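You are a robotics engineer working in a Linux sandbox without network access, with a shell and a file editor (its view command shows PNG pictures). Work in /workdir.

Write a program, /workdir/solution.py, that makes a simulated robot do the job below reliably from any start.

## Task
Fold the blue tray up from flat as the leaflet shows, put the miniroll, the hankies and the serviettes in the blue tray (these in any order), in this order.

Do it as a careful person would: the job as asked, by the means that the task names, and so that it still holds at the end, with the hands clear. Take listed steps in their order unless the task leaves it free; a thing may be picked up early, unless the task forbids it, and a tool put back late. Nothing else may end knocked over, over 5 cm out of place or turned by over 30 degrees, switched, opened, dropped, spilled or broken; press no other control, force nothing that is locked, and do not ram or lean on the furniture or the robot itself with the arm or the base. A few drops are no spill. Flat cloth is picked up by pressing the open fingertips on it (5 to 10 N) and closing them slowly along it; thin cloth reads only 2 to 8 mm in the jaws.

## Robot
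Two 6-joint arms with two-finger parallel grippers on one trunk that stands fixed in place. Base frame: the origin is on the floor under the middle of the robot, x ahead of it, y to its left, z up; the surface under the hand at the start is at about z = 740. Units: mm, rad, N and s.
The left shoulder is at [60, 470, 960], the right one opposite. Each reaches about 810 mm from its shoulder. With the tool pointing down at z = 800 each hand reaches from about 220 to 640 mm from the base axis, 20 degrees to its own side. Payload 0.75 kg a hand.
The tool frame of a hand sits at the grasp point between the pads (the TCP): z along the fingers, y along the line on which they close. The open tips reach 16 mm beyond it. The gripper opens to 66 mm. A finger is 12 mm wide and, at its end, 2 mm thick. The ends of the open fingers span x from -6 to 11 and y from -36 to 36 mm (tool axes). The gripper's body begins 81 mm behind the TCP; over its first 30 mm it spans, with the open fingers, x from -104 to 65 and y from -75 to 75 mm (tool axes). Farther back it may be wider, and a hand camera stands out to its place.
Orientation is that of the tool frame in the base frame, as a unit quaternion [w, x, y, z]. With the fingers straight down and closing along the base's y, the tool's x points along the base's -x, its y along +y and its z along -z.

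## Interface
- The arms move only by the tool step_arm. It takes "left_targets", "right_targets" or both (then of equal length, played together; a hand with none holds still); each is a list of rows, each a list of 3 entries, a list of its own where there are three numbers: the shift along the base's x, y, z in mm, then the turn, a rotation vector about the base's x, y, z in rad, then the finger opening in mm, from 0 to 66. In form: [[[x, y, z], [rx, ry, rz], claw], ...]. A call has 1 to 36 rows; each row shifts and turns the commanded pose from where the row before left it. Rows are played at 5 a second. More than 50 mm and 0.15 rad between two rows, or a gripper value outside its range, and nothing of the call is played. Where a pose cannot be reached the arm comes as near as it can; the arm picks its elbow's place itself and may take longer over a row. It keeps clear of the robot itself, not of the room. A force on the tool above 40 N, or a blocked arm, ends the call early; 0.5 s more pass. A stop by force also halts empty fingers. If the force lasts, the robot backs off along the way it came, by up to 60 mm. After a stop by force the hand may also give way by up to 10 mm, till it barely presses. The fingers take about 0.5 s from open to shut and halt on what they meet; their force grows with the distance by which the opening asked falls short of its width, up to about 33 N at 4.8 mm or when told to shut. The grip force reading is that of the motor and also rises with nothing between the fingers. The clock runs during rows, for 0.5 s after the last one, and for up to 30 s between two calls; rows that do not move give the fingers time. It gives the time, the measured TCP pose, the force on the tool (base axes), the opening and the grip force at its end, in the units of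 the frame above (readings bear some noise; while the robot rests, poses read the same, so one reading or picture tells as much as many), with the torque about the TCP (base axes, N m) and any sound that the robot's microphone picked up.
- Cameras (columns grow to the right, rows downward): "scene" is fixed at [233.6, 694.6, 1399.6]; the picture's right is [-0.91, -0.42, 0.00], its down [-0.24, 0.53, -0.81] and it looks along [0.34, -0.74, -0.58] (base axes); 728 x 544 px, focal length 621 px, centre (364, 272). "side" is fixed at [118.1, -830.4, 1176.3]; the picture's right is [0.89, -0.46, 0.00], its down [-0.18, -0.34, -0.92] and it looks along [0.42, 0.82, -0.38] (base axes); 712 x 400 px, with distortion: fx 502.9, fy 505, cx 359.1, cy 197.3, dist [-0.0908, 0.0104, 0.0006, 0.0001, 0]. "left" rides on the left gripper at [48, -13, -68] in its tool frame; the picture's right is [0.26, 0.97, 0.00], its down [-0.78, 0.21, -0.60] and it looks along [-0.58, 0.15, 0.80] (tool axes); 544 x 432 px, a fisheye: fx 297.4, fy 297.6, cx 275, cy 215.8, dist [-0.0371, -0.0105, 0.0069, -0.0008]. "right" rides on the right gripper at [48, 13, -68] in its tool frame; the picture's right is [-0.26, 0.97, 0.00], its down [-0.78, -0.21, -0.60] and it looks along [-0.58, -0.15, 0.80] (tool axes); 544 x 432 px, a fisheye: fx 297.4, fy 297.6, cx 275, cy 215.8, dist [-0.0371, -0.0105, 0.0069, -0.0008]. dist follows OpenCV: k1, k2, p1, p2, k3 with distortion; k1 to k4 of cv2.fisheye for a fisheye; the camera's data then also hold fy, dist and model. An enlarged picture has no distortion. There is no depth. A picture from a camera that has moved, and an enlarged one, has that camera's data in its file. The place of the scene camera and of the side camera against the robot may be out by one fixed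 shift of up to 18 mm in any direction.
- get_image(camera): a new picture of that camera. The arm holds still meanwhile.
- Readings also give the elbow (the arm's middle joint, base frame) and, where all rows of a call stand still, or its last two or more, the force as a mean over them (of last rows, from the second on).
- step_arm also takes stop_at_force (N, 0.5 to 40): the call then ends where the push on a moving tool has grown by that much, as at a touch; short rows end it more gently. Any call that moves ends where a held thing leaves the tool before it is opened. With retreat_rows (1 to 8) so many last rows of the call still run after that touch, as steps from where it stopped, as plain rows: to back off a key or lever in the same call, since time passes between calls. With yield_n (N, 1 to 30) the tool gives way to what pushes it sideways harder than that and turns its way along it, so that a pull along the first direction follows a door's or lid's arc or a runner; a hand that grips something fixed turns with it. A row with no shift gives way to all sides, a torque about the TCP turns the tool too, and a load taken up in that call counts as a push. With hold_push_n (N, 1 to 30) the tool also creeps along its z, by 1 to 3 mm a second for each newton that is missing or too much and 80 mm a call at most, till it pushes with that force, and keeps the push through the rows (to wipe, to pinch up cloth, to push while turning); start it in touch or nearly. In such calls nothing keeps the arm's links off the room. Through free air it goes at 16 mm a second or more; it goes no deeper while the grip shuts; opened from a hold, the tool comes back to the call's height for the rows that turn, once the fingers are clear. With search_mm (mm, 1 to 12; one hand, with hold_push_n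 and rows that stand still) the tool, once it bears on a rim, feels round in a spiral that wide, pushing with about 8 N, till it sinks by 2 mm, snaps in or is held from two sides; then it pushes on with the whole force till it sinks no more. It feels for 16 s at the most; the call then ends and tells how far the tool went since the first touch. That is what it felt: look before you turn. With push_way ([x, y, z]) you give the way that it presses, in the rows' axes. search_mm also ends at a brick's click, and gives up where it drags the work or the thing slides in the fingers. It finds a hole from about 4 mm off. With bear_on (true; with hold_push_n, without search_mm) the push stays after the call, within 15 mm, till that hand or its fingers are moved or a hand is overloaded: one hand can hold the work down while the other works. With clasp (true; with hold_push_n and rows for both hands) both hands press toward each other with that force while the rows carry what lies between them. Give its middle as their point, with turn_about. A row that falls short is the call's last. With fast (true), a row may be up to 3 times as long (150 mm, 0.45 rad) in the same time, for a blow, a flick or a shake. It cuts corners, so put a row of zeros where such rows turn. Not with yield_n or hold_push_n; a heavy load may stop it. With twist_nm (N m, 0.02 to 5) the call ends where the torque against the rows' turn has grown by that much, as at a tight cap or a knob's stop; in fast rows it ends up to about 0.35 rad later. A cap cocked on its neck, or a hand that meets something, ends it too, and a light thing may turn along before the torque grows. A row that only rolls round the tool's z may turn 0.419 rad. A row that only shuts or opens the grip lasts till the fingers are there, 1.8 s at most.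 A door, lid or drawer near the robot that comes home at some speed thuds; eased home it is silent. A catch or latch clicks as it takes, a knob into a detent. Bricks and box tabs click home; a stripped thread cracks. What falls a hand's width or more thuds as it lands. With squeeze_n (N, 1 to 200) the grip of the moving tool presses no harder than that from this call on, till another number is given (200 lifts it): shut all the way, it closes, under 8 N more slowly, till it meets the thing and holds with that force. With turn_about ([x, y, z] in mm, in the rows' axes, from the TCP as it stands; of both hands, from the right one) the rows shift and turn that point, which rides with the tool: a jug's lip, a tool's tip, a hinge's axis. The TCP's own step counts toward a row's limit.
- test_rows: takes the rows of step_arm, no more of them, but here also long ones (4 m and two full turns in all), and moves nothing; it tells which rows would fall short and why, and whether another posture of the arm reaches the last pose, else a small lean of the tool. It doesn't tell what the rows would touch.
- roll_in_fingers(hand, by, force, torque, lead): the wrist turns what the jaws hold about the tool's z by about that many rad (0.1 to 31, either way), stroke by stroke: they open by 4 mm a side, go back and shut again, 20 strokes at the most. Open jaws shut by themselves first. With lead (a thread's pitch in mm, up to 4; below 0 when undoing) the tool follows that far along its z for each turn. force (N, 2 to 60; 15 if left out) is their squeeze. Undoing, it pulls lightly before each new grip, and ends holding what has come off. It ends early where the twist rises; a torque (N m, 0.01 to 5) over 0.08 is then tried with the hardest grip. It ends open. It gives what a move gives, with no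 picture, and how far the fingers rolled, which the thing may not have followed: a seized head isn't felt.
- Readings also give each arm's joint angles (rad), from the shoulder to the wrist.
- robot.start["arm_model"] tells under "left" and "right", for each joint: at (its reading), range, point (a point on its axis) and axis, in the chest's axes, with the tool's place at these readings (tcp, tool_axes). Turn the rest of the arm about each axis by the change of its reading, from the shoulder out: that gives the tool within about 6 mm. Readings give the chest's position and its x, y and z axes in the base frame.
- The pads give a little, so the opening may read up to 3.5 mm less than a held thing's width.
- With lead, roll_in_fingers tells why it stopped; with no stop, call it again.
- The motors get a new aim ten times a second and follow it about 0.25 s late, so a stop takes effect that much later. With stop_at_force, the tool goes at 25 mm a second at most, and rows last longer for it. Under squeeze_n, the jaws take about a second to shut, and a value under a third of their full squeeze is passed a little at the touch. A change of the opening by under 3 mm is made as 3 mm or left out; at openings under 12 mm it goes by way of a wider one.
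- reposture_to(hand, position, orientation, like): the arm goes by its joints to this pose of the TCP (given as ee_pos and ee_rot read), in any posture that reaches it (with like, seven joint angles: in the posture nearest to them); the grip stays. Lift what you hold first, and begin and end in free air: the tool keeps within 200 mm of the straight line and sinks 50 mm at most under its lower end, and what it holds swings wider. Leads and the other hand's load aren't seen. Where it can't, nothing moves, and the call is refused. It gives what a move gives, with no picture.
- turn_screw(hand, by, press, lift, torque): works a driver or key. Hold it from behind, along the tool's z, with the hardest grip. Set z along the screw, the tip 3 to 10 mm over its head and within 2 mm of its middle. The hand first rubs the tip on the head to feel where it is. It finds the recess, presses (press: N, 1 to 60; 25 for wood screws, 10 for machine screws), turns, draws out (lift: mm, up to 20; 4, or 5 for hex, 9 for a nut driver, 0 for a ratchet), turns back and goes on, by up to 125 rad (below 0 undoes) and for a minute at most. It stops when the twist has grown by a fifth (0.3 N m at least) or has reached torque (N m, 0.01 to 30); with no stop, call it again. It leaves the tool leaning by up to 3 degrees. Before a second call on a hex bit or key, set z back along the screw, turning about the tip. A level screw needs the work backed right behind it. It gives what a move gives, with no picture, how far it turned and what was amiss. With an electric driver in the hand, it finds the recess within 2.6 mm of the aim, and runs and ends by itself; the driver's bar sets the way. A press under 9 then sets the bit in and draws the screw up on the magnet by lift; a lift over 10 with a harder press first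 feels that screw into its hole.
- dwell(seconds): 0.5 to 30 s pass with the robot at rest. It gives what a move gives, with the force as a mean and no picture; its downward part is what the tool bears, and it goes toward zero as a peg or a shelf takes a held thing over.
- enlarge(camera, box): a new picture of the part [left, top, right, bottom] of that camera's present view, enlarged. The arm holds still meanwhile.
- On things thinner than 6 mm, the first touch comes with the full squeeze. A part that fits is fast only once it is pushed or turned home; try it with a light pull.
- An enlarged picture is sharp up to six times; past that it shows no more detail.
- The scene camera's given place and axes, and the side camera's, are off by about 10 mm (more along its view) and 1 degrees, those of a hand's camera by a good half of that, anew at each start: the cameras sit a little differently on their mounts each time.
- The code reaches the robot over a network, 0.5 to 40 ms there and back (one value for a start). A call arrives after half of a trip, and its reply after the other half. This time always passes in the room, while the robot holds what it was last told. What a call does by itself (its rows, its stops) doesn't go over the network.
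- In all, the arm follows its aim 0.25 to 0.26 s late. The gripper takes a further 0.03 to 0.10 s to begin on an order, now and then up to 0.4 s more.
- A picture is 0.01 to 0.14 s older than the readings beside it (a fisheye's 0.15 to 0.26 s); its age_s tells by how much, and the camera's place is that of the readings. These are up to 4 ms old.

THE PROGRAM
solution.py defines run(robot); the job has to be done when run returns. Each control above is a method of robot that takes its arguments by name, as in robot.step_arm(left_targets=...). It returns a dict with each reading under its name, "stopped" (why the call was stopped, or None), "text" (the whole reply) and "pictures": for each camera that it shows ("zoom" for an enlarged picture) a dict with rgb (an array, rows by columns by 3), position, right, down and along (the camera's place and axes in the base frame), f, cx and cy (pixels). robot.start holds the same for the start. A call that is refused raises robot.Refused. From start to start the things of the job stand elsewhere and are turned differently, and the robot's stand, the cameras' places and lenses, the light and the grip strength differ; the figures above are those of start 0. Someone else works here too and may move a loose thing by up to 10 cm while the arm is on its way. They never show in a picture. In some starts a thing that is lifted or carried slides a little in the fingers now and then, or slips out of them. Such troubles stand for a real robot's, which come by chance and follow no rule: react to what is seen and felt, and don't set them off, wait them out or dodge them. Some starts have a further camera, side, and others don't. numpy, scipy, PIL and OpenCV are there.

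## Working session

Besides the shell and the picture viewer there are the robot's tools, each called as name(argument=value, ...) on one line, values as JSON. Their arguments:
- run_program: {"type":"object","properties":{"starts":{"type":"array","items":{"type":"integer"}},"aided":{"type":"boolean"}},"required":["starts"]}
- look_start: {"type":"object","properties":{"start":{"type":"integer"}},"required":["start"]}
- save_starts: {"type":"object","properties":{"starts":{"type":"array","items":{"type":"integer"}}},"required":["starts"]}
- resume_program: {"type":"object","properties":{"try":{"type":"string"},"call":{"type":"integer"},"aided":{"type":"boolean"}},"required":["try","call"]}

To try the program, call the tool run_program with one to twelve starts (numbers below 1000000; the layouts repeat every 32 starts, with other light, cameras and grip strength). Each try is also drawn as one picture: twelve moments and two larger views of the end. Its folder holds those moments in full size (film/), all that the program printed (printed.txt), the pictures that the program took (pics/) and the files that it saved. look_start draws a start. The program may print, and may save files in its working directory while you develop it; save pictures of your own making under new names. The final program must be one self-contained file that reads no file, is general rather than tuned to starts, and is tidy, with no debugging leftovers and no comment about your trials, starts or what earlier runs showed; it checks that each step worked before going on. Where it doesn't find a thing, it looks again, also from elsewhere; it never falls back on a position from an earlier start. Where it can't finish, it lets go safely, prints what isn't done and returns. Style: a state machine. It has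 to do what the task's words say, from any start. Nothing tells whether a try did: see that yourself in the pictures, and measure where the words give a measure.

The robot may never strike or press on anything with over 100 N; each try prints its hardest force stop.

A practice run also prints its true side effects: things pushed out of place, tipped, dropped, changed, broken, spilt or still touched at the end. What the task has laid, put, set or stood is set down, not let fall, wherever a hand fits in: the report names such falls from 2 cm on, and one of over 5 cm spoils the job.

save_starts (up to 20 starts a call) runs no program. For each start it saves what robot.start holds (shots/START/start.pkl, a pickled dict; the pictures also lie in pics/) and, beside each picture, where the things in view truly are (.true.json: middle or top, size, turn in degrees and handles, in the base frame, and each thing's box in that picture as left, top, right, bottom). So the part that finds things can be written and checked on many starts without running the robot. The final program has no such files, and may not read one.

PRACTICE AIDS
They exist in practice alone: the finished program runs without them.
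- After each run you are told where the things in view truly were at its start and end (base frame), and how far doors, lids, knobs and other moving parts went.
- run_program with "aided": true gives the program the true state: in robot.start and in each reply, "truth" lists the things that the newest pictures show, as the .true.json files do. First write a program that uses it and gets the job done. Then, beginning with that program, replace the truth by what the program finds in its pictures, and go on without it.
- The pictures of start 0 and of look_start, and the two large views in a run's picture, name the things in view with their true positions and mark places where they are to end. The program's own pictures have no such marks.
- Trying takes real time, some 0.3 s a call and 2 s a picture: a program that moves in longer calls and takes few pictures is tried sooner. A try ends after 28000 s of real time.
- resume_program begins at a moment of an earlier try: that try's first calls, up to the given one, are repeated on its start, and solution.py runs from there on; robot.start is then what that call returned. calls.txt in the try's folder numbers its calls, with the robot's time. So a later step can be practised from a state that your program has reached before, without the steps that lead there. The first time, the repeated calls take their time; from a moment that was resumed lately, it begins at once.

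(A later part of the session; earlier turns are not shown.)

```bash
cd /workdir; cat dev/lib0.py
```

```text
import numpy as np, time, json
from scipy.spatial.transform import Rotation as Rot
np.set_printoptions(precision=1,suppress=True,linewidth=200)
rad=np.radians
def unit(v):
    v=np.asarray(v,float); return v/np.linalg.norm(v)
def quat2R(q): return Rot.from_quat([q[1],q[2],q[3],q[0]]).as_matrix()
def R2quat(R):
    q=Rot.from_matrix(R).as_quat(); return [float(q[3]),float(q[0]),float(q[1]),float(q[2])]
def rv(v): return Rot.from_rotvec(v).as_matrix()
def logR(R): return Rot.from_matrix(R).as_rotvec()
def frame(z,y):
    z=unit(z); y=unit(np.asarray(y,float)-z*np.dot(y,z)); return np.c_[np.cross(y,z),y,z]
def lean(az,tilt,roll=0):
    """tool leaning by tilt deg toward azimuth az; roll 0: jaws close level, across the lean"""
    a,t=rad(az),rad(tilt)
    z=[np.cos(a)*np.sin(t),np.sin(a)*np.sin(t),-np.cos(t)]
    return frame(z,[-np.sin(a),np.cos(a),0])@rv([0,0,rad(roll)])
SH={'left':np.array([60,470,960.]),'right':np.array([60,-470,960.])}
J6=[0,1,3,4,5,6]
def Ry(a): c,s=np.cos(a),np.sin(a); return np.array([[c,0,s],[0,1,0],[-s,0,c]])
def Rx(a): c,s=np.cos(a),np.sin(a); return np.array([[1,0,0],[0,c,-s],[0,s,c]])
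def Rz(a): c,s=np.cos(a),np.sin(a); return np.array([[c,-s,0],[s,c,0],[0,0,1]])
TOOL0=np.array([[0,0,1],[0,1,0],[-1,0,0.]])
UPPER,FORE,HAND,CRANK=305.9,300.,199.8,0.1974
LIM=np.array([[-3.05,3.05],[-1.81,1.2217],[.035,3.1],[-3.05,3.05],[-1.83,2.19],[-3.05,3.05]])
class Kin:
    def __init__(s,h): s.m=-1 if h=='left' else 1; s.sh=SH[h]
    def chain(s,q):
        A=Rz(s.m*q[0]); el=s.sh+A@Ry(q[1]+CRANK)@[0,0,UPPER]
        B=A@Ry(q[1]+q[2]-np.pi/2); wr=el+B[:,0]*FORE
        C=B@Rx(s.m*q[3]); D=C@Ry(q[4]); R=D@Rx(s.m*q[5])@TOOL0
        ax=np.array([s.m*A[:,2],A[:,1],A[:,1],s.m*B[:,0],C[:,1],s.m*D[:,0]])
        return wr+R[:,2]*HAND,R,ax,np.array([s.sh,s.sh,el,wr,wr,wr])
    def fk(s,q):
        p,R,ax,pt=s.chain(q); return p,R,np.r_[np.cross(ax,p-pt).T,ax.T]
    def ik(s,p,R,near=None):
        w=p-R[:,2]*HAND-s.sh; r=np.hypot(w[0],w[1]); d=min(np.hypot(r,w[2]),UPPER+FORE-.01)
        az=np.arctan2(w[1],w[0])
        a=np.arctan2(r,w[2])-np.arccos((UPPER**2+d*d-FORE**2)/(2*UPPER*d))
        b=np.pi-np.arccos((UPPER**2+FORE**2-d*d)/(2*UPPER*FORE))
        q2=a-CRANK; q3=b+CRANK
        M=(Rz(az)@Ry(q2+q3-np.pi/2)).T@R@TOOL0.T
        q5=np.arccos(np.clip(M[0,0],-1,1)); q4=np.arctan2(M[1,0],-M[2,0]); q6=np.arctan2(M[0,1],M[0,2])
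        q=np.array([s.m*az,q2,q3,s.m*q4,q5,s.m*q6])
        if near is not None:
            c=[q,q*[1,1,1,1,-1,1]+[0,0,0,np.pi,0,np.pi]]
            for x in c: x[3:]=near[3:]+(x[3:]-near[3:]+np.pi)%(2*np.pi)-np.pi
            q=min(c,key=lambda x:abs(x-near).sum())
        return q
    def margin(s,q): return min((q-LIM[:,0]).min(),(LIM[:,1]-q).min())
PLAY=np.array([3.5,13,10,3,6,3])*1e-3
KP=np.array([60,140,170,15,30,10.])
class Arm:
    def __init__(s,h,r):
        s.h=h; s.K=Kin(h); s.q=np.array(r[h+'_joint angles'])[J6]
        s.p=np.array(r[h+'_ee_pos']); s.R=quat2R(r[h+'_ee_rot']); s.g=r[h+'_grip_width']
        s.off=np.array([0,0,16.]); s.t=s.p+s.R@s.off; s.F=np.zeros(3)
        s.cp,s.cR=s.p.copy(),s.R.copy(); s.s=np.zeros(6); s.bp=np.zeros(3); s.bR=np.zeros(3)
    def aim(s,t,R,F):
        q=s.K.ik(t-R@s.off,R,s.q); s.s=np.clip(s.s+(q-s.q)/0.002,-1,1); s.q=q
        _,_,J=s.K.fk(q); Jt=(J[:3]+np.cross(J[3:].T,R@s.off).T)/1000
        p,Q,_=s.K.fk(q+PLAY*s.s+Jt.T@F/KP)
        s.t,s.R,s.F=t,R,F
        return p+s.bp,rv(s.bR)@Q
    def plan(s,wps,v,w):
        t,R,g,F=s.t,s.R,s.g,s.F; out=[]
        for wp in wps:
            wp=list(wp)+[None]*4
            t2=t if wp[0] is None else np.asarray(wp[0],float)
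            R2=R if wp[1] is None else wp[1]
            g2=g if wp[2] is None else wp[2]
            F2=F if wp[3] is None else np.asarray(wp[3],float)
            d=logR(R2@R.T)
            if np.linalg.norm(d)>.5:
                qa=s.K.ik(t-R@s.off,R,s.q); qb=s.K.ik(t2-R2@s.off,R2)
                n=int(np.ceil(max(np.linalg.norm(t2-t)/v,np.linalg.norm(d)/w,abs(qb-qa).max()/w)))
                for i in range(1,n+1): out.append((t+(t2-t)*i/n,s.K.fk(qa+(qb-qa)*i/n)[1],g2,F+(F2-F)*i/n))
                t,R,g,F=t2,R2,g2,F2; continue
            n=max(1,int(np.ceil(np.linalg.norm(t2-t)/v)),int(np.ceil(np.linalg.norm(d)/w)),int(np.ceil(np.linalg.norm(F2-F)/3)))
            for i in range(1,n+1): out.append((t+(t2-t)*i/n,rv(d*i/n)@R,g2,F+(F2-F)*i/n))
            t,R,g,F=t2,R2,g2,F2
        return out
    def rows(s,pl):
        out=[]
        for t,R,g,F in pl:
            p,Q=s.aim(t,R,F); s.g=g
            d=p-s.cp; a=logR(Q@s.cR.T)
            d*=min(1,49.5/max(np.linalg.norm(d),1e-9)); a*=min(1,.149/max(np.linalg.norm(a),1e-9))
            out.append([[float(x) for x in d],[float(x) for x in a],float(g)]); s.cp=s.cp+d; s.cR=rv(a)@s.cR
        return out
class Rig:
    def __init__(s,robot,model=None):
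        s.r=robot; s.last=robot.start; s.truth={}; s.cams={}
        s.take(robot.start)
        s.A={h:Arm(h,s.last) for h in SH}
    def take(s,r):
        if 'left_ee_pos' in r: s.last=r
        for t in r.get('truth',[]) or []: s.truth[t['name']]=t
        s.seen=[t['name'] for t in r.get('truth',[]) or []]
        return r
    def pos(s,h): return np.array(s.last[h+'_ee_pos'])
    def R(s,h): return quat2R(s.last[h+'_ee_rot'])
    def tip(s,h): return s.pos(h)+s.R(h)@s.A[h].off
    def point(s,h,off):
        a=s.A[h]; off=np.array(off,float); a.t=a.t+a.R@(off-a.off); a.off=off
    def ctip(s,h): return s.A[h].t.copy()
    def F(s,h): return np.array(s.last[h+'_contact_force'])
    def resync(s,h):
        a=s.A[h]; a.cp,a.cR=s.pos(h),s.R(h); a.t,a.R=s.tip(h),s.R(h); a.F=np.zeros(3); a.s*=0
        a.q=np.array(s.last[h+'_joint angles'])[J6]
    def go(s,left=None,right=None,v=25,w=0.1,rest=0,free=False,**kw):
        P={h:s.A[h].plan(W,v,w) for h,W in (('left',left),('right',right)) if W}
        n=max(len(p) for p in P.values())+rest
        for p in P.values(): p+= [p[-1]]*(n-len(p))
        for i in range(0,n,36):
            r=s.take(s.r.step_arm(**{h+'_targets':s.A[h].rows(pl[i:i+36]) for h,pl in P.items()},**kw))
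            extra=[l for l in r['text'].split('\n') if not l.startswith(('left_','right_','t:','chest','left joints','right joints','stops so far'))]
            if extra: print('   !!',' | '.join(extra)[:300])
            if r['stopped']:
                for h in SH:
                    if h in P or 'passed its limit' in r['text']: s.resync(h)
                return r
            for h in P:
                if h+' hand out of reach' in r['text']: s.resync(h); free=False
        if free:
            for h in P:
                a=s.A[h]; e=logR(a.R@s.R(h).T); a.bR+=.7*e; a.bp+=.7*(a.t-a.R@a.off-s.pos(h))
        return r
    def best(s,h,t,R):
        K=s.A[h].K; return min((R,R@Rz(np.pi)),key=lambda Q:abs(K.ik(t-16*Q[:,2],Q)[5]))
    def angles(s):
        N=['front wall','back wall','left front ear','left back ear','right front ear','right back ear','left outer wall','left wall top','left inner wall','right outer wall','right wall top','right inner wall']
        o=[]
        for n in N:
            t=s.truth.get('blue tray '+n)
            if t and abs(t['now'])>1.5: o.append(''.join(x[0] for x in n.split())+('=' if 'blue tray '+n in s.seen else '~')+'%.1f'%t['now'])
        t=s.truth.get('blue tray',{})
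        return ' '.join(o)+' | %s %s t%s'%(t.get('centre'),t.get('yaw'),t.get('tilt'))
    def log(s,tag,*hs):
        o='%s t=%.0f '%(tag,s.last['t'])
        for h in hs: o+='%s tip%s err%s F%s w%.0f '%(h[0],s.loc(s.tip(h)),s.T.T@(s.tip(h)-s.ctip(h)),s.T.T@s.F(h),s.last[h+'_grip_width'])
        print(o,s.angles())
    def set_tray(s):
        t=s.truth['blue tray']; a=(t['yaw']+90+90)%180-90
        s.yaw=a; s.T=rv([0,0,rad(a)]); s.c=np.array([t['centre'][0],t['centre'][1],740.])
    def P(s,x,y,z): return s.c+s.T@np.array([x,y,z],float)
    def loc(s,p): return s.T.T@(p-s.c)
    def L(s,az,tilt,roll=0): return lean(az+s.yaw,tilt,roll)
    def snap(s,cam,pt=None,size=120):
        if pt is None: return s.take(s.r.get_image(camera=cam))
        c=s.cams.setdefault(cam,None) or s.r.start.get('pictures',{}).get(cam) or s.r.get_image(camera=cam)['pictures'][cam]; s.cams[cam]=c; d=np.asarray(pt)-c['position']
        u=c['cx']+c['f']*d@c['right']/(d@c['along']); v=c['cy']+c['f']*d@c['down']/(d@c['along'])
        k=c['f']*size/(d@c['along']); H,W=c['rgb'].shape[:2]
        box=[int(max(0,u-k)),int(max(0,v-k*H/W)),int(min(W,u+k)),int(min(H,v+k*H/W))]
        return s.take(s.r.enlarge(camera=cam,box=box))
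```

```bash
cd /workdir; cat dev/ops.py
```

```text
X_,Y_,Z=np.eye(3)
OTHER={'left':'right','right':'left'}; SIDE={'left':1,'right':-1}
def post(g,a,b,xh):
    z=unit([np.tan(rad(a)),np.tan(rad(b)),-1]); return g.T@frame(z,np.cross(z,xh))
def vee(g,h,b,a=0): return post(g,a,-SIDE[h]*b,-SIDE[h]*Y_)
def above(g,h,p,R,grip,top=830,v=35):
    t=g.ctip(h); top=max(t[2],top)
    g.go(**{h:[([t[0],t[1],top],None,None,[0,0,0]),([p[0],p[1],top],R,grip),(p+Z*25,)]},v=v,w=.14,free=True)
def hold(g,h,x,y,b,press=20,top=830):
    g.point(h,[0,0,16]); p=g.P(x,y,3+6*np.sin(rad(b)))
    above(g,h,p,vee(g,h,b),0,top)
    g.go(**{h:[(p+Z*8,)]},v=6); g.go(**{h:[(p-Z*3,),(None,None,None,-Z*press/2)]},v=2); g.log('hold',h); g.set_tray()
def unhold(g,h):
    g.go(**{h:[(None,None,None,[0,0,0]),(g.ctip(h)+Z*12,),(g.ctip(h)+Z*100,)]},v=20)
def crease(g,h,E,az,xh,name,N=15,press=22,gap=6,bias=4,top=42,r=-5,goal=12,tries=3):
    P=g.P; D=g.T@np.array([np.cos(rad(az)),np.sin(rad(az)),0]); E0=E
    R0=g.T@frame(-Z,np.cross(-Z,xh)); sg=np.sign(R0[:,1]@D); ax=np.cross(Z,D)
    RR=lambda a: rv(ax*rad(a))@R0
    oa,ob=np.array([-4,-sg*33,16]),np.array([-4,sg*33,16])
    ang=lambda: g.truth['blue tray '+name]['now']
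    zs=lambda: np.array([(g.pos(h)+g.R(h)@o)[2]-740 for o in (oa,ob)])
    tq=lambda: np.array(g.last[h+'_ft_torque'])@ax
    K=g.A[h].K; zt=None
    for k in range(tries):
        E=P(E0[0],E0[1],0); g.point(h,oa); A=E-D*gap; o='%s a0=%.1f'%(name,ang())
        if zt is None:
            above(g,h,A,RR(r),66,820); g.go(**{h:[(A+Z*8,)]},v=6)
            g.go(**{h:[(A-Z*2.5,)]},v=2); zt=g.tip(h)[2]; o+=' z%.1f F%.0f'%(zt-740,g.F(h)[2])
        else:
            r-=2.5; g.go(**{h:[(A+Z*12,RR(r))]},v=15,w=.14,free=True); g.go(**{h:[([A[0],A[1],zt+.3],)]},v=3)
        B=E+D*3; B[2]=zt+.3
        g.go(**{h:[([A[0],A[1],B[2]],),(B,)]},v=2); t1=g.tip(h)
        o+=' to%.1f z%.1f F%.0f,%.0f'%((t1-E)@D,t1[2]-740,g.F(h)@D,g.F(h)[2])
        g.go(**{h:[(B-Z*1.3,None,None,-Z*press/2)]})
        o+=' press %.1f F%.0f,%.0f |'%((g.tip(h)-t1)@D,g.F(h)@D,g.F(h)[2]); q0=tq(); zA=zs()[0]
        if k: r+=2.5; g.go(**{h:[(None,RR(r))]},w=.015)
        else:
          for i in range(12):
            z0=zs(); r+=1.2 if z0[1]-z0[0]>5 else .6
            g.go(**{h:[(None,RR(r))]})
            if i==0: zA=zs()[0]
            elif tq()<-.05 or zs()[0]>zA+.5: break
        o+=' r%.1f dA%.1f q%.2f>%.2f x%.1f F%.0f,%.0f'%(r,zs()[0]-zA,q0,tq(),(g.tip(h)-t1)@D,g.F(h)@D,g.F(h)[2])
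        g.point(h,ob)
        g.go(**{h:[(None,None,45)]},squeeze_n=N); o+=' | w%.1f'%g.last[h+'_grip_width']
        g.go(**{h:[(None,RR(r+2),None,-Z*press/2+D*bias)]},w=.02); o+=' w%.1f'%g.last[h+'_grip_width']
        while K.margin(K.ik(g.ctip(h)-RR(top)@ob,RR(top)))<.06: top-=1
        for a in (20,top):
            g.go(**{h:[(None,RR(a))]},w=.08); o+=' [%d w%.1f F%.0f,%.0f a%.1f]'%(a,g.last[h+'_grip_width'],g.F(h)@D,g.F(h)[2],ang())
            if g.last[h+'_grip_width']<50: break
        g.go(**{h:[(None,None,66,[0,0,0])]},squeeze_n=200)
        g.go(**{h:[(g.ctip(h)+Z*8,),(g.ctip(h)+Z*25,RR(0))]},v=12,w=.14); g.set_tray(); print(o,'-> %.1f t=%.0f'%(ang(),g.last['t']),g.c[:2],g.yaw)
        if ang()>goal: break
    return ang()
def drag(g,c,yaw,press=10):
    W={}; pts={}
    for h in SH:
        g.point(h,[0,0,16]); pts[h]=np.array([0,SIDE[h]*140,3.5]); p=g.P(*pts[h]); t=g.ctip(h)
        W[h]=[([t[0],t[1],max(t[2],850)],),([p[0],p[1],850],vee(g,h,10),0,[0,0,0]),(p+Z*20,)]
    g.go(**W,v=35,w=.14,free=True)
    g.go(**{h:[(g.P(*pts[h])+Z*8,)] for h in SH},v=6)
    g.go(**{h:[(g.P(*pts[h])-Z*3,),(None,None,None,-Z*press/2)] for h in SH},v=2); g.log('drag0','left','right')
    T=Rz(rad(yaw)); goal={h:np.array([c[0],c[1],737])+T@pts[h] for h in SH}
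    R={h:T@g.T.T@g.A[h].R for h in SH}
    F={h:unit((goal[h]-g.tip(h))*[1,1,0])*press*.4-Z*press/2 for h in SH}
    g.go(**{h:[(None,None,None,F[h]),(goal[h],R[h])] for h in SH},v=6,w=.04); g.log('drag1','left','right')
    g.go(**{h:[(g.tip(h),None,None,[0,0,0]),(g.tip(h)+Z*12,),(g.tip(h)+Z*90,)] for h in SH},v=12); g.log('dragged'); g.set_tray()
def sweep(g,h,sx,y,b,last=168,r=48,k=.7):
    P=g.P; g.point(h,[0,0,16]); R=vee(g,h,b)
    at=lambda r,a,o=0:P(sx*(66.5+r*np.cos(rad(a))+o*np.sin(rad(a))),y,1.4+r*np.sin(rad(a))-o*np.cos(rad(a)))
    ff=lambda a:g.T@np.array([-sx*np.sin(rad(a)),0,np.cos(rad(a))])*k*(36+2.4*a)/r
    o=P(sx*138,y,5); above(g,h,o,R,0); g.go(**{h:[(o,)]},free=True,v=8)
    g.go(**{h:[(at(62,4),),(at(58,14),),(at(55,28),None,None,ff(28)*.5),(at(r+3,45),None,None,ff(45))]},v=5); g.log('sweep45',h)
    W=lambda *A:[(at(r,a,3),None,None,ff(a)) for a in A]
    g.go(**{h:W(60,75,90)},v=7); g.log('sweep90',h)
    g.go(**{h:W(105,120,135)},v=7); g.log('sweep135',h)
    g.go(**{h:W(150,last)},v=5); g.log('sweepend',h)
    for i in range(3):
        e=g.tip(h)[2]-g.ctip(h)[2]
        if e<2.5: break
        g.go(**{h:[(None,None,None,g.A[h].F-Z*min(e*.6,4))]}); g.log('more',h)
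    g.go(**{h:[(at(r,a,3),None,None,ff(a)*f) for a,f in ((150,.6),(125,.3),(100,.1),(80,0))]+[(at(r+5,62),),(at(100,70),)]},v=14); g.log('swept'); g.set_tray()
def ear(g,h,sx,b=0,z=40,r=40,wend=18):
    P=g.P; R=vee(g,h,b); sy=SIDE[h]; sg=np.sign(R[:,1]@(g.T@X_))*sx
    g.point(h,[0,0,16]); 
    def at(a,w,r=r,o=7):
        a=rad(a); X=66.5-r*np.sin(a)+o*np.cos(a); Y=105+r*np.cos(a)+o*np.sin(a)
        return P(sx*(X+w/2),sy*Y,z)
    o=at(-12,10,o=14); above(g,h,o,R,10,850); g.go(**{h:[(o,)]},v=15,free=True)
    g.go(**{h:[(at(a,w),None,w) for a,w in ((0,10),(20,14),(40,30),(60,44))]},v=8); g.log('ear60',h)
    g.go(**{h:[(at(a,w),None,w) for a,w in ((75,52),(90,54),(105,54),(120,52))]},v=6); g.log('ear120',h)
    g.go(**{h:[(at(135,44,o=4),None,44),(P(sx*(66.5+2-wend/2),sy*(105-r+4),z),None,wend)]},v=4,rest=1); g.log('earend',h)
    g.go(**{h:[(at(130,46,o=4),None,46),(at(100,56),None,56),(at(75,56),),(at(75,56)+Z*45,)]},v=10); g.log('eared'); g.set_tray()
def chain(a1,a23,s,o=0):
    a1,a2,a3=rad(a1),rad(a1+a23/2),rad(a1+a23); u=lambda a:np.array([np.cos(a),np.sin(a)])
    return np.array([108.4,1.4])+63*u(a1)+6.7*u(a2)+s*u(a3)+o*u(a3-np.pi/2)
def end(g,h,xh):
    P=g.P; sy=SIDE[h]; g.point(h,[0,0,16])
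    RR=lambda l:post(g,0,-sy*l,xh)
    def at(p,l,w): return (P(0,sy*(p[0]+w/2*np.cos(rad(l))),p[1]-w/2*np.sin(rad(l))),RR(l),w)
    face=np.array([np.sin(rad(15)),np.cos(rad(15))])
    o=P(0,sy*250,3); above(g,h,o,RR(30),0,850); g.go(**{h:[(o,)]},v=6,free=True)
    W=[at((238,3),30,0)]+[at(chain(a,c,62,3)-14*face,30,0) for a,c in ((2,26),(6,34),(15,42))]
    g.go(**{h:W},v=5); g.log('end15',h)
    g.go(**{h:[at(chain(a,c,48,3),l,w) for a,c,l,w in ((30,50,28,0),(40,54,25,0),(50,58,22,0))]},v=8); g.log('end50',h); g.snap('side',P(0,sy*100,40),130)
    g.go(**{h:[at(chain(a,c,46,2),l,w) for a,c,l,w in ((60,62,20,30),(70,68,18,60),(80,74,16,66),(90,80,14,66))]},v=8); g.log('end90',h); g.snap('side',P(0,sy*100,40),130)
    g.go(**{h:[at(chain(a,c,44,2),l,w) for a,c,l,w in ((92,95,10,62),(92,110,6,58),(91,125,2,50))]},v=6); g.log('end125',h); g.snap('side',P(0,sy*100,40),130)
    g.go(**{h:[at(chain(a,c,42,1),l,w) for a,c,l,w in ((90,140,0,38),(90,155,0,27),(90,168,0,17))]},v=4); g.log('end168',h); g.snap('side',P(0,sy*100,40),130)
    g.go(**{h:[(P(0,sy*105,24),RR(0),0)]},v=3,squeeze_n=20,rest=3); g.log('pinch',h); print(g.last['text'][-300:])
    g.go(**{h:[(None,None,30),(g.ctip(h)+Z*70,)]},v=15,squeeze_n=200); g.log('ended'); g.set_tray(); g.snap('side',P(0,sy*100,40),130)
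def hook(g,h,sx,y,b,a0,last=150,r=48,k=.65,roll=10):
    P=g.P; RR=lambda l:vee(g,h,b,-sx*l); sg=np.sign(RR(0)[:,1]@(g.T@X_))*sx
    g.point(h,[0,sg*33,16])
    at=lambda r,a,o=0:P(sx*(66.5+r*np.cos(rad(a))+o*np.sin(rad(a))),y,1.4+r*np.sin(rad(a))-o*np.cos(rad(a)))
    def ff(a,f=1,fr=0):
        n=f*k*(36+2.4*a)/r; a=rad(a); return g.T@np.array([-sx*(n*np.sin(a)+fr*np.cos(a)),0,n*np.cos(a)-fr*np.sin(a)])
    e=66.5+64*np.cos(rad(a0)); z0=max(1.5,64*np.sin(rad(a0))-12)
    o=P(sx*(e+8),y,z0); above(g,h,o,RR(roll),66,800); g.go(**{h:[(o,)]},v=4); g.log('hook0',h)
    a1=np.degrees(np.arcsin(z0/60))
    g.go(**{h:[(P(sx*(e-5),y,z0),),(None,None,None,ff(a0,0,2.5)),(at(59,a1+10),None,None,ff(a0+10,.5,2.5)),(at(56,35),None,None,ff(35,.8,2)),(at(r+3,50),RR(roll/2),None,ff(50,1,1))]},v=4); g.log('hook50',h)
    W=lambda *A:[(at(r,a,3),RR(0),None,ff(a)) for a in A]
    g.go(**{h:W(65,80,95)},v=7); g.log('hook95',h)
    g.go(**{h:W(110,125,140,last)},v=7); g.log('hookend',h)
    for i in range(4):
        p=g.loc(g.tip(h)); am=np.degrees(np.arctan2(p[2]-1.4,sx*p[0]-66.5))+3
        if am>last-2: break
        g.go(**{h:[(None,None,None,g.A[h].F-Z*min((last-am)*.4,4))]}); g.log('more %.0f'%am,h)
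    g.go(**{h:[(at(r,a,3),None,None,ff(a,f)) for a,f in ((135,.6),(115,.3),(100,.1),(85,0))]+[(at(r+5,72),),(at(r+5,72)+Z*30,)]},v=14); g.log('hooked'); g.set_tray()
def crease4(g,h,E,az,xh,name,N=12,press=18,gap=6,bias=3,top=40,r=-5):
    P=g.P; D=g.T@np.array([np.cos(rad(az)),np.sin(rad(az)),0]); E=P(E[0],E[1],0)
    R0=g.T@frame(-Z,np.cross(-Z,xh)); sg=np.sign(R0[:,1]@D); ax=np.cross(Z,D)
    RR=lambda a: rv(ax*rad(a))@R0
    oa,ob=np.array([-4,-sg*33,16]),np.array([-4,sg*33,16])
    ang=lambda: g.truth['blue tray '+name]['now']
    zs=lambda: np.array([(g.pos(h)+g.R(h)@o)[2]-740 for o in (oa,ob)])
    tq=lambda: np.array(g.last[h+'_ft_torque'])@ax
    g.point(h,oa); A=E-D*gap; o='%s a0=%.1f'%(name,ang())
    above(g,h,A,RR(r),66,830); g.go(**{h:[(A+Z*8,)]},v=6)
    g.go(**{h:[(A-Z*1,)]},v=2); zt=g.tip(h)[2]; o+=' z%.1f F%.0f'%(zt-740,g.F(h)[2])
    for i in range(5):
        x=(g.tip(h)-E)@D; z=g.tip(h)[2]-zt; o+=' (%.1f %.1f %.0f)'%(x,z,g.F(h)[2])
        if x>-1 and z<.5: break
        g.go(**{h:[(g.ctip(h)+D*3*(z<1)-Z*max(z,0),)]},v=3)
    t1=g.tip(h); g.go(**{h:[(None,None,None,-Z*press/2)]})
    for i in range(12):
        z0=zs(); r+=1.2 if z0[1]-z0[0]>5 else .6
        g.go(**{h:[(None,RR(r))]})
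        if i==0: zA=zs()[0]
        elif tq()<-.05 or zs()[0]>zA+.5: break
    o+=' r%.1f dA%.1f q%.2f x%.1f F%.0f,%.0f'%(r,zs()[0]-zA,tq(),(g.tip(h)-t1)@D,g.F(h)@D,g.F(h)[2])
    g.point(h,ob)
    g.go(**{h:[(None,None,45)]},squeeze_n=N); o+=' | w%.1f'%g.last[h+'_grip_width']
    g.go(**{h:[(None,RR(r+2),None,-Z*press/2+D*bias)]},w=.02); o+=' w%.1f'%g.last[h+'_grip_width']
    for a in (20,top):
        g.go(**{h:[(None,RR(a))]},w=.08); o+=' [%d w%.1f F%.0f,%.0f a%.1f]'%(a,g.last[h+'_grip_width'],g.F(h)@D,g.F(h)[2],ang())
        if g.last[h+'_grip_width']<50: break
    g.go(**{h:[(None,None,66,[0,0,0])]},squeeze_n=200)
    g.go(**{h:[(g.ctip(h)+Z*20,),(g.ctip(h)+Z*60,RR(0))]},v=12,w=.14); g.set_tray(); print(o,'-> %.1f t=%.0f'%(ang(),g.last['t']),g.c[:2],g.yaw)
    return ang()
def settle(g):
    g.go(**{h:[(g.ctip(h)+Z*70,)] for h in SH},free=True,v=20)
    for i in range(2): g.go(**{h:[(g.ctip(h)+Z*8,)] for h in SH},free=True)
    g.set_tray()
def ear(g,h,sx,b=0,z=40,r=40,wend=18):
    P=g.P; R=vee(g,h,b); sy=SIDE[h]
    g.point(h,[0,0,16])
    def at(a,w,r=r,o=7):
        a=rad(a); X=66.5-r*np.sin(a)+o*np.cos(a); Y=105+r*np.cos(a)+o*np.sin(a)
        return P(sx*(X+w/2),sy*Y,z)
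    o=P(sx*112,sy*145,z); above(g,h,o,R,0,835); g.go(**{h:[(o,)]},v=15,free=True)
    g.go(**{h:[(at(a,w),None,w) for a,w in ((0,0),(20,10),(40,30),(60,50))]},v=9); g.log('ear60',h)
    g.go(**{h:[(at(a,w),None,w) for a,w in ((75,66),(90,66),(105,66),(120,58))]},v=7); g.log('ear120',h); g.snap('side',P(0,sy*100,40),130)
    g.go(**{h:[(at(135,46,o=4),None,46),(P(sx*(75-wend/2),sy*(105-r+4),z),None,wend)]},v=4,rest=1); g.log('earend',h); g.snap('side',P(0,sy*100,40),130)
    g.go(**{h:[(at(130,50,o=4),None,50),(at(100,66),None,66),(at(75,66),),(at(75,66)+Z*50,)]},v=12); g.log('eared'); g.set_tray()
def ear(g,h,sx,b=20,r=44,wend=18):
    P=g.P; RR=lambda l:vee(g,h,b,-sx*l); sy=SIDE[h]; sg=np.sign(RR(0)[:,1]@(g.T@X_))*sx
    g.point(h,[0,0,16])
    def wp(X,Y,z,l,w): return (P(sx*X,sy*Y,z)+RR(l)[:,1]*sg*w/2,RR(l),w)
    def at(a,z,l,w,r=r,o=5):
        a=rad(a); return wp(66.5-r*np.sin(a)+o*np.cos(a),105+r*np.cos(a)+o*np.sin(a),z,l,w)
    o=P(sx*104,sy*149,14); t=g.ctip(h); top=max(t[2],830); u=o-RR(20)[:,2]*75
    g.go(**{h:[([t[0],t[1],top],),([u[0],u[1],top],RR(20),0),(u,),(o,)]},v=30,w=.14,free=True); g.log('ear',h)
    g.go(**{h:[at(*x) for x in ((-10,14,20,0),(10,14,20,0),(30,17,20,0))]},v=8); g.log('ear30',h)
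    g.go(**{h:[at(*x) for x in ((45,21,16,10),(60,25,10,30),(75,28,4,52))]},v=8); g.log('ear75',h)
    g.go(**{h:[at(*x) for x in ((90,29,0,66),(105,30,0,66),(120,30,0,60))]},v=7); g.log('ear120',h); g.snap('side',P(0,sy*100,40),130)
    g.go(**{h:[at(135,30,0,48,o=4),wp(73-wend,105-r+6,30,0,wend)]},v=4,rest=1); g.log('earend',h); g.snap('side',P(0,sy*100,40),130)
    e=at(75,30,0,66)
    g.go(**{h:[at(130,30,0,52),at(100,30,0,66),e,(e[0]-RR(0)[:,2]*60,)]},v=12); g.log('eared'); g.set_tray()
def hold(g,h,x,y,b,press=20,top=830,w=60):
    g.point(h,[0,0,16]); p=g.P(x,y,3+6*np.sin(rad(b)))
    above(g,h,p,vee(g,h,b),w,top)
    g.go(**{h:[(p+Z*8,)]},v=6); g.go(**{h:[(p-Z*3,),(None,None,None,-Z*press/2)]},v=2); g.log('hold',h); g.set_tray()
def worst(g,h,W):
    K=g.A[h].K; off=g.A[h].off
    return min(K.margin(K.ik(t-R@off,R)) for t,R,*_ in W)
def ear2(g,h,sx,a0,b0,al=83,top=157,r=36,depth=18):
    sy=SIDE[h]; g.point(h,[0,0,16])
    def at(a,b,s,up=0,w=None):
        a,b=rad(a),rad(b); u=np.array([sx*np.cos(a),0,np.sin(a)]); n=np.array([-sx*np.sin(a),0,np.cos(a)])
        d=Y_*sy*np.cos(b)+n*np.sin(b)
        return (g.P(*(np.array([sx*66.5,sy*105,1.4])+u*(60-depth+up)+d*r)),g.T@frame(-u,np.cross(-u,s*d)),w)
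    path=lambda s:[at(a0+(al-a0)*min(1,(b-b0)/40),b,s) for b in np.linspace(b0,top,22)]
    def jump(s):
        q=np.array([g.A[h].K.ik(t-R@g.A[h].off,R) for t,R,_ in path(s)]); return abs(np.diff(q,axis=0)).max()
    s=min((1,-1),key=jump); print('ear',sx,s,'margin %.2f %.2f'%(worst(g,h,path(s)),worst(g,h,[at(al,b0,s,35)])))
    o=at(al,b0,s,35,36); t=g.ctip(h); zt=max(t[2],o[0][2])
    g.go(**{h:[([t[0],t[1],zt],),o]},v=30,w=.14,free=True)
    e=at(a0,b0,s); e=(e[0],o[1])
    g.go(**{h:[e]},v=12,free=True); g.log('earin',h)
    g.go(**{h:[(None,None,0)]},squeeze_n=20,rest=2); g.log('eargrip',h)
    W=[(t,at(al,b,s)[1]) for (t,R,_),b in zip(path(s),np.linspace(b0,top,22))]
    g.go(**{h:W[:8]},v=12,w=.145); g.log('ear45',h)
    g.go(**{h:W[8:14]},v=12,w=.145); g.log('ear90',h)
    g.go(**{h:W[14:]},v=12,w=.145); g.log('eartop',h); g.snap('side',g.P(0,sy*100,40),130)
    g.go(**{h:[at(al,b,s) for b in np.linspace(top,90,10)[1:]]},v=12,w=.145); g.log('earback',h)
    g.go(**{h:[(None,None,24)]},squeeze_n=200)
    g.go(**{h:[at(al,90,s,45)]},v=15); g.log('eared'); g.set_tray()
def settle1(g,h):
    g.go(**{h:[(g.ctip(h)+Z*30,)]},free=True,v=20)
    for i in range(2): g.go(**{h:[(g.ctip(h)+Z*5,)]},free=True)
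    g.set_tray()
def end(g,h,xh):
    P=g.P; sy=SIDE[h]; g.point(h,[0,0,16])
    RR=lambda l:post(g,0,-sy*l,xh)
    def at(p,l,w): return (P(0,sy*(p[0]+w/2*np.cos(rad(l))),p[1]-w/2*np.sin(rad(l))),RR(l),w)
    face=np.array([np.sin(rad(15)),np.cos(rad(15))])
    o=P(0,sy*250,3); above(g,h,o,RR(30),0,850); g.go(**{h:[(o,)]},v=6,free=True)
    W=[at((238,3),30,0)]+[at(chain(a,c,62,3)-14*face,30,0) for a,c in ((2,26),(6,34),(15,42))]
    g.go(**{h:W},v=5); g.log('end15',h)
    def seg(tag,*K,n=4,**kw):
        K=np.array(K,float); W=[]
        for a,b in zip(K,K[1:]):
            for i in range(1,n+1):
                a1,c,s,l,w=a+(b-a)*i/n; W.append(at(chain(a1,c,s,2.5),l,round(w)))
        g.go(**{h:W},v=7,**kw); g.log(tag,h); g.snap('side',P(0,sy*100,40),130)
    seg('e1',(20,48,50,30,0),(30,56,50,28,8),(38,64,50,25,28),(46,72,50,22,48),(54,82,50,20,66))
    seg('e2',(54,82,50,20,66),(62,92,50,18,66),(70,104,50,16,66))
    seg('e3',(70,104,50,16,66),(78,115,49,12,66),(85,125,48,6,58))
    seg('e4',(85,125,48,6,58),(88,140,47,0,44),(90,155,46,0,30))
    seg('e5',(90,155,46,0,30),(90,168,45,0,19))
    g.go(**{h:[(P(0,sy*105,24),RR(0),0)]},v=3,squeeze_n=20,rest=3); g.log('pinch',h); g.snap('side',P(0,sy*100,40),130)
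    g.go(**{h:[(None,None,30),(g.ctip(h)+Z*70,)]},v=15,squeeze_n=200); g.log('ended'); g.set_tray(); g.snap('side',P(0,sy*100,40),130)
def over(g,h,sx,y,b,a0,last,dw=0,r=52,k=.65):
    P=g.P; R=vee(g,h,b); sg=np.sign(R[:,1]@(g.T@X_))*sx
    g.point(h,[0,sg*33,16])
    at=lambda r,a,o=0:P(sx*(66.5+r*np.cos(rad(a))+o*np.sin(rad(a))),y,1.4+r*np.sin(rad(a))-o*np.cos(rad(a)))
    def ff(a,f=1):
        n=f*k*(36+2.4*a)/r; a=rad(a); return g.T@np.array([-sx*n*np.sin(a),0,n*np.cos(a)])
    o=at(r,a0-14); above(g,h,o+Z*10,R,66,830); g.go(**{h:[(o,)]},v=10)
    A=[a for a in (95,110,125,136) if a>a0+10]
    g.go(**{h:[(at(r,a,3),None,None,ff(a,min(1,(a-a0)/60))) for a in A]},v=8); g.log('over136',h)
    g.go(**{h:[(at(r,last,3),None,None,ff(last)-Z*(last-136)*.3)]},v=3); g.log('overend',h)
    if dw: g.take(g.r.dwell(seconds=dw)); g.log('dwelt',h)
    else:
        for i in range(3): g.go(**{h:[(None,None,None,g.A[h].F-Z*1.5)]}); g.log('more',h)
    g.go(**{h:[(at(r,a,3),None,None,ff(a,f)) for a,f in ((135,.6),(115,.3),(100,.1),(85,0))]+[(at(r+5,72),),(at(r+5,72)+Z*30,)]},v=14); g.log('overed'); g.set_tray()
def ear2(g,h,sx,a0,b0,al=87,top=157,r=34,depth=18):
    sy=SIDE[h]; g.point(h,[0,0,16]); b1=max(b0,-12)
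    def at(a,b,s,up=0,w=None):
        a,b=rad(a),rad(b); u=np.array([sx*np.cos(a),0,np.sin(a)]); n=np.array([-sx*np.sin(a),0,np.cos(a)])
        d=Y_*sy*np.cos(b)+n*np.sin(b)
        return (g.P(*(np.array([sx*66.5,sy*105,1.4])+u*(60-depth+up)+d*r)),g.T@frame(-u,np.cross(-u,s*d)),w)
    path=lambda s:[at(al,b,s) for b in np.linspace(b1,top,22)]
    def jump(s):
        q=np.array([g.A[h].K.ik(t-R@g.A[h].off,R) for t,R,_ in path(s)]); return abs(np.diff(q,axis=0)).max()
    s=min((1,-1),key=jump); print('ear',sx,s,'margin %.2f'%(worst(g,h,path(s))))
    R=at(al,b1,s)[1]; o=at(a0,b0,s,35)[0]; t=g.ctip(h); zt=max(t[2],o[2])
    g.go(**{h:[([t[0],t[1],zt],),(o,R,44)]},v=30,w=.14,free=True)
    g.go(**{h:[(at(a0,b0,s)[0],),(path(s)[0][0],)]},v=12); g.log('earin',h)
    g.go(**{h:[(None,None,0)]},squeeze_n=20,rest=2); g.log('eargrip',h)
    g.go(**{h:path(s)},v=12,w=.145); g.log('eartop',h)
    g.go(**{h:[at(al,b,s) for b in np.linspace(top,90,10)[1:]]},v=12,w=.145)
    g.go(**{h:[(None,None,24)]},squeeze_n=200)
    g.go(**{h:[at(al,90,s,45)]},v=15); g.log('eared'); g.set_tray()
def rehold(g,h,x,y,b,w):
    g.go(**{h:[(None,None,None,[0,0,0]),(g.ctip(h)+Z*20,)]}); g.set_tray(); hold(g,h,x,y,b,top=760,w=w)
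def ear2(g,h,sx,a0,b0,al=89,top=166,r=36,depth=14,dw=4):
    sy=SIDE[h]; g.point(h,[0,0,16]); b1=max(b0,-12)
    def at(a,b,s,up=0,w=None):
        a,b=rad(a),rad(b); u=np.array([sx*np.cos(a),0,np.sin(a)]); n=np.array([-sx*np.sin(a),0,np.cos(a)])
        d=Y_*sy*np.cos(b)+n*np.sin(b)
        return (g.P(*(np.array([sx*66.5,sy*105,1.4])+u*(60-depth+up)+d*r)),g.T@frame(-u,np.cross(-u,s*d)),w)
    path=lambda s:[at(al,b,s) for b in np.linspace(b1,top,23)]
    def jump(s):
        q=np.array([g.A[h].K.ik(t-R@g.A[h].off,R) for t,R,_ in path(s)]); return abs(np.diff(q,axis=0)).max()
    s=min((1,-1),key=jump)
    R=at(al,b1,s)[1]; o=at(a0,b0,s,30)[0]; t=g.ctip(h); zt=max(t[2],o[2])
    g.go(**{h:[([t[0],t[1],zt],),(o,R,44)]},v=30,w=.14,free=True)
    g.go(**{h:[(at(a0,b0,s)[0],),(path(s)[0][0],),(None,None,0)]},v=12)
    g.go(**{h:path(s)},v=12,w=.145); g.log('eartop',h)
    g.take(g.r.dwell(seconds=dw)); g.log('dwelt',h)
    g.go(**{h:[at(al,b,s) for b in np.linspace(top,90,11)[1:]]+[(None,None,24),(None,),at(al,90,s,35)]},v=12,w=.145); g.log('eared'); g.set_tray()
def chain(h1,h2,h3,s,o=0):
    a1,a2,a3=rad(h1),rad(h1+h2),rad(h1+h2+h3); u=lambda a:np.array([np.cos(a),np.sin(a)])
    return np.array([108.4,1.4])+63*u(a1)+6.7*u(a2)+s*u(a3)+o*u(a3-np.pi/2)
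def end(g,h,xh):
    P=g.P; sy=SIDE[h]; g.point(h,[0,0,16])
    RR=lambda l:post(g,0,-sy*l,xh)
    def at(p,l,w): return (P(0,sy*(p[0]+w/2*np.cos(rad(l))),p[1]-w/2*np.sin(rad(l))),RR(l),w)
    face=np.array([np.sin(rad(15)),np.cos(rad(15))])
    o=P(0,sy*250,3); above(g,h,o,RR(30),0,850); g.go(**{h:[(o,)]},v=6,free=True)
    W=[at((238,3),30,0)]+[at(chain(*a,62,3)-14*face,30,0) for a in ((2,6,20),(6,9,25),(15,11,31))]
    g.go(**{h:W},v=5); g.log('end15',h)
    def seg(tag,*K,n=3,pic=True,**kw):
        K=np.array(K,float); W=[]
        for a,b in zip(K,K[1:]):
            for i in range(1,n+1):
                k=a+(b-a)*i/n; W.append(at(chain(*k[:4],2.5),k[4],round(k[5])))
        for i in range(3):
            if not g.go(**{h:W},v=7,**kw)['stopped']: break
            W=W[-1:]
        g.log(tag,h)
        if pic: g.snap('side',P(0,sy*100,40),130)
    K=[(20,11,32,48,30,0),(35,12,34,42,30,0),(52,12,36,35,30,0),(70,12,36,29,28,0),(88,12,38,26,26,0),(90,28,38,26,25,16),(90,50,38,26,22,38),(90,72,40,28,14,38),(90,88,50,33,6,32),(90,90,68,41,0,25),(90,90,84,46,0,13)]
    seg('e1',*K[:5],pic=False); seg('e2',*K[4:6],pic=False); seg('e3',*K[5:7]); seg('e4',*K[6:8]); seg('e5',*K[7:9],pic=False); seg('e6',*K[8:11])
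    g.go(**{h:[(P(0,sy*105,19),RR(0),0)]},v=3,squeeze_n=12,rest=1); g.log('pinch',h)
    g.go(**{h:[(P(0,sy*105,15),None,None,-Z*10)]},v=2); g.log('seat',h); g.snap('side',P(0,sy*100,40),130)
    g.go(**{h:[(None,None,None,[0,0,0]),(None,None,30),(None,),(g.ctip(h)+Z*70,)]},v=15,squeeze_n=200); g.log('ended'); g.set_tray(); g.snap('side',P(0,sy*100,40),130)
def end(g,h,xh):
    P=g.P; sy=SIDE[h]; g.point(h,[0,0,16])
    RR=lambda l:post(g,0,-sy*l,xh)
    def at(p,l,w): return (P(0,sy*(p[0]+w/2*np.cos(rad(l))),p[1]-w/2*np.sin(rad(l))),RR(l),w)
    face=np.array([np.sin(rad(15)),np.cos(rad(15))])
    o=P(0,sy*250,3); above(g,h,o,RR(30),0,850); g.go(**{h:[(o,)]},v=6,free=True)
    W=[at((238,3),30,0)]+[at(chain(*a,62,3)-14*face,30,0) for a in ((2,6,20),(6,9,25),(15,11,31))]
    g.go(**{h:W},v=5); g.log('end15',h)
    def seg(tag,*K,n=3,pic=True,**kw):
        K=np.array(K,float); W=[]
        for a,b in zip(K,K[1:]):
            for i in range(1,n+1):
                k=a+(b-a)*i/n; t=rad(k[:3].sum()); F=k[6]*(g.T@np.array([0,-sy*np.sin(t),np.cos(t)]))
                W.append(at(chain(*k[:4],2.5),k[4],round(k[5]))+(F,))
        for i in range(3):
            if not g.go(**{h:W},v=7,**kw)['stopped']: break
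            W=W[-1:]
        g.log(tag,h)
        if pic: g.snap('side',P(0,sy*100,40),130)
    K=[(20,11,32,48,30,0,0),(35,12,34,42,26,18,0),(52,12,36,34,20,44,0),(70,12,36,26,14,66,0),(88,12,40,18,10,66,2),(90,22,48,12,8,66,5),(88,52,44,12,6,66,6),(88,80,38,13,4,66,6),
       (90,88,42,28,2,58,2),(90,90,55,42,0,42,1),(90,90,70,46,0,27,0),(90,90,84,46,0,14,0)]
    seg('e1',*K[:5],pic=False); seg('e2',*K[4:6],pic=False); seg('e3',*K[5:7],pic=False); seg('e4',*K[6:8]); seg('e5',*K[7:10]); seg('e6',*K[9:12],pic=False)
    g.go(**{h:[(P(0,sy*105,19),RR(0),0)]},v=3,squeeze_n=14,rest=1); g.log('pinch',h)
    g.go(**{h:[(P(0,sy*105,15),None,None,-Z*8)]},v=2); g.log('seat',h); g.snap('side',P(0,sy*100,40),130)
    g.go(**{h:[(None,None,None,[0,0,0]),(None,None,30),(None,),(g.ctip(h)+Z*70,)]},v=15,squeeze_n=200); g.log('ended'); g.set_tray(); g.snap('side',P(0,sy*100,40),130)
def end(g,h,xh):
    P=g.P; sy=SIDE[h]; g.point(h,[0,0,16])
    RR=lambda l:post(g,0,-sy*l,xh)
    def at(p,l): return (P(0,sy*p[0],p[1]),RR(l),0)
    o=P(0,sy*250,4); above(g,h,o,RR(30),0,850); g.go(**{h:[(o,)]},v=6,free=True)
    g.go(**{h:[at(p,30) for p in ((234,4),(205,11))]},v=6); g.log('end0',h)
    g.go(**{h:[at(chain(12,8,28,15,3),30)]},v=6); g.log('end1',h); g.snap('side',P(0,sy*100,40),130)
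    def seg(tag,*K,n=3,pic=True,**kw):
        K=np.array(K,float); W=[]
        for a,b in zip(K,K[1:]):
            for i in range(1,n+1):
                k=a+(b-a)*i/n; t=rad(k[:3].sum()); F=k[5]*(g.T@np.array([0,-sy*np.sin(t),np.cos(t)]))
                W.append(at(chain(*k[:4],2.5),k[4])+(F,))
        r=g.go(**{h:W},v=7,**kw); g.log(tag,h)
        if pic: g.snap('side',P(0,sy*100,40),130)
        return r['stopped']
    K=[(12,8,28,15,30,0),(30,4,20,15,30,0),(50,3,18,15,30,0),(70,3,18,15,28,0),(90,3,18,15,26,0),(90,13,42,15,25,4),(90,45,40,15,22,5),(88,85,35,16,18,5),
       (90,88,45,28,12,2),(90,90,58,40,2,2),(90,90,72,46,-10,2),(90,90,90,49,-20,4)]
    for tag,a,b,pic in (('e1',0,5,0),('e2',4,6,0),('e3',5,7,0),('e4',6,8,1),('e5',7,10,0),('e6',9,11,0),('e7',10,12,1)):
        if seg(tag,*K[a:b],pic=pic): break
    else:
        g.go(**{h:[(P(0,sy*101,12),None,None,g.T@Y_*sy*7-Z*3)]},v=2); g.log('seat',h); g.snap('side',P(0,sy*100,40),130)
    g.go(**{h:[(None,None,None,[0,0,0]),(P(0,sy*75,25),),(P(0,sy*70,130),RR(0))]},v=15); g.log('ended'); g.set_tray(); g.snap('side',P(0,sy*100,40),130)
def end(g,h,xh):
    P=g.P; sy=SIDE[h]; g.point(h,[0,0,16])
    RR=lambda l:post(g,0,-sy*l,xh)
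    def key(p,l,w,f,F=(0,0)): return np.array([p[0]-f*w/2*np.cos(rad(l)),p[1]+f*w/2*np.sin(rad(l)),l,w,*F])
    def ch(h1,h2,h3,s,l,w,f,N=0,o=2.5):
        t=rad(h1+h2+h3); return key(chain(h1,h2,h3,s,o),l,w,f,(-N*np.sin(t),N*np.cos(t)))
    wp=lambda k:(P(0,sy*k[0],k[1]),RR(k[2]),round(k[3]),g.T@np.array([0,sy*k[4],k[5]]))
    cur=[None]
    def seg(tag,*K,v=7,pic=False,**kw):
        W=[]
        for b in K:
            a=cur[0]; n=int(max(1,np.ceil(np.hypot(*(b-a)[:2])/v),np.ceil(abs(b-a)[3]/9),np.ceil(abs(b-a)[2]/6)))
            W+=[wp(a+(b-a)*i/n) for i in range(1,n+1)]; cur[0]=b
        for i in range(3):
            r=g.go(**{h:W},v=v+1,w=.14,**kw)
            if not r['stopped']: break
            if 'passed its limit' in r['text']: g.log(tag+' STOP',h); raise SystemExit
            W=W[-1:]
        g.log(tag,h)
        if pic: g.snap('side',P(0,sy*100,40),130)
    face=np.array([np.sin(rad(17)),np.cos(rad(17))])
    cur[0]=k=key((250,3),12,66,1); above(g,h,wp(k)[0],RR(12),66,850); g.go(**{h:[wp(k)]},v=6,free=True)
    seg('A',key((238,3),12,66,1),*[key(chain(*a,62,3)-14*face,12,66,1) for a in ((2,6,20),(6,9,25),(15,11,31))],v=5)
    seg('B',*[ch(a,11,c,48,12,66,1) for a,c in ((22,32),(35,33),(50,34),(65,35),(78,36),(90,38))],v=12)
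    seg('C',*[ch(a,b,c,48,l,66,1) for a,b,c,l in ((75,6,28,14),(60,3,22,16),(45,0,17,18),(38,0,14,18))],ch(40,0,17,15,18,66,1,o=14),v=16)
    seg('D',*[ch(a,b,c,15,l,66,1,N) for a,b,c,l,N in ((48,1,18,18,0),(62,3,20,14,1),(76,5,23,10,1),(90,10,28,6,3))],v=8)
    seg('E1',ch(90,30,32,15,5,66,1,4),ch(90,50,35,15,4,66,1,4),v=3)
    seg('E2',ch(90,70,38,15,2,66,1,4),ch(90,88,42,15,0,66,1,4),v=3)
    seg('F1',ch(88,70,35,15,0,66,1,0),ch(70,62,30,18,0,66,1,0,o=12),key((112,120),0,66,1),v=12)
    seg('F2',key((132,120),0,66,-1),ch(48,52,26,46,0,66,-1,o=12),v=16)
    seg('G0',*[ch(a,b,c,46,0,66,-1,N) for a,b,c,N in ((50,54,27,0),(65,58,31,1),(80,64,35,1),(90,72,40,1))],v=8)
    seg('G1',*[ch(90,b,c,45,0,w,-1,1) for b,c,w in ((80,45,56),(85,55,44))],v=6)
    seg('G2',*[ch(90,b,c,46,l,w,-1,N) for b,c,l,w,N in ((85,70,0,34,1),)],v=4)
    cur[0]=key((103,21),0,0,0); g.go(**{h:[wp(cur[0])]},v=3,rest=1); g.log('pinch',h)
    h2=lambda:g.truth['blue tray %s wall top'%h]['now']
    for n in (15,8,4,2):
        g.go(**{h:[(P(0,sy*105,21),),(None,),(None,)]},squeeze_n=n); g.log('sq%d ff%.0f'%(n,g.last[h+'_finger_force']),h)
    for n in (4,8,14):
        g.go(**{h:[(g.ctip(h)-Z*5,),(None,)]},v=2,squeeze_n=n); g.log('drag%d'%n,h)
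    z=g.loc(g.tip(h))[2]
    if h2()<85:
        g.go(**{h:[(P(0,sy*105,z+1),)]},squeeze_n=25)
        for l in (5,10,15,20):
            k=key((100.8,z-l/5),-l,8+(65-z)*np.sin(rad(l)),-1,(0,-4)); k[3]=0
            g.go(**{h:[wp(k)]},w=.03); g.log('roll%d q%s'%(l,g.last[h+'_ft_torque']),h)
            if h2()>88: break
    g.snap('side',P(0,sy*100,40),130)
    for n in (8,3): g.go(**{h:[(None,None,None,[0,0,0]),(None,)]},squeeze_n=n); g.log('ease',h)
    g.go(**{h:[(None,None,g.last[h+'_grip_width']+6)]},squeeze_n=200); g.log('open',h)
    g.go(**{h:[(None,None,36),(None,),(g.ctip(h)+Z*80,)]},v=15); g.log('ended'); g.set_tray(); g.snap('side',P(0,sy*100,40),130)
```

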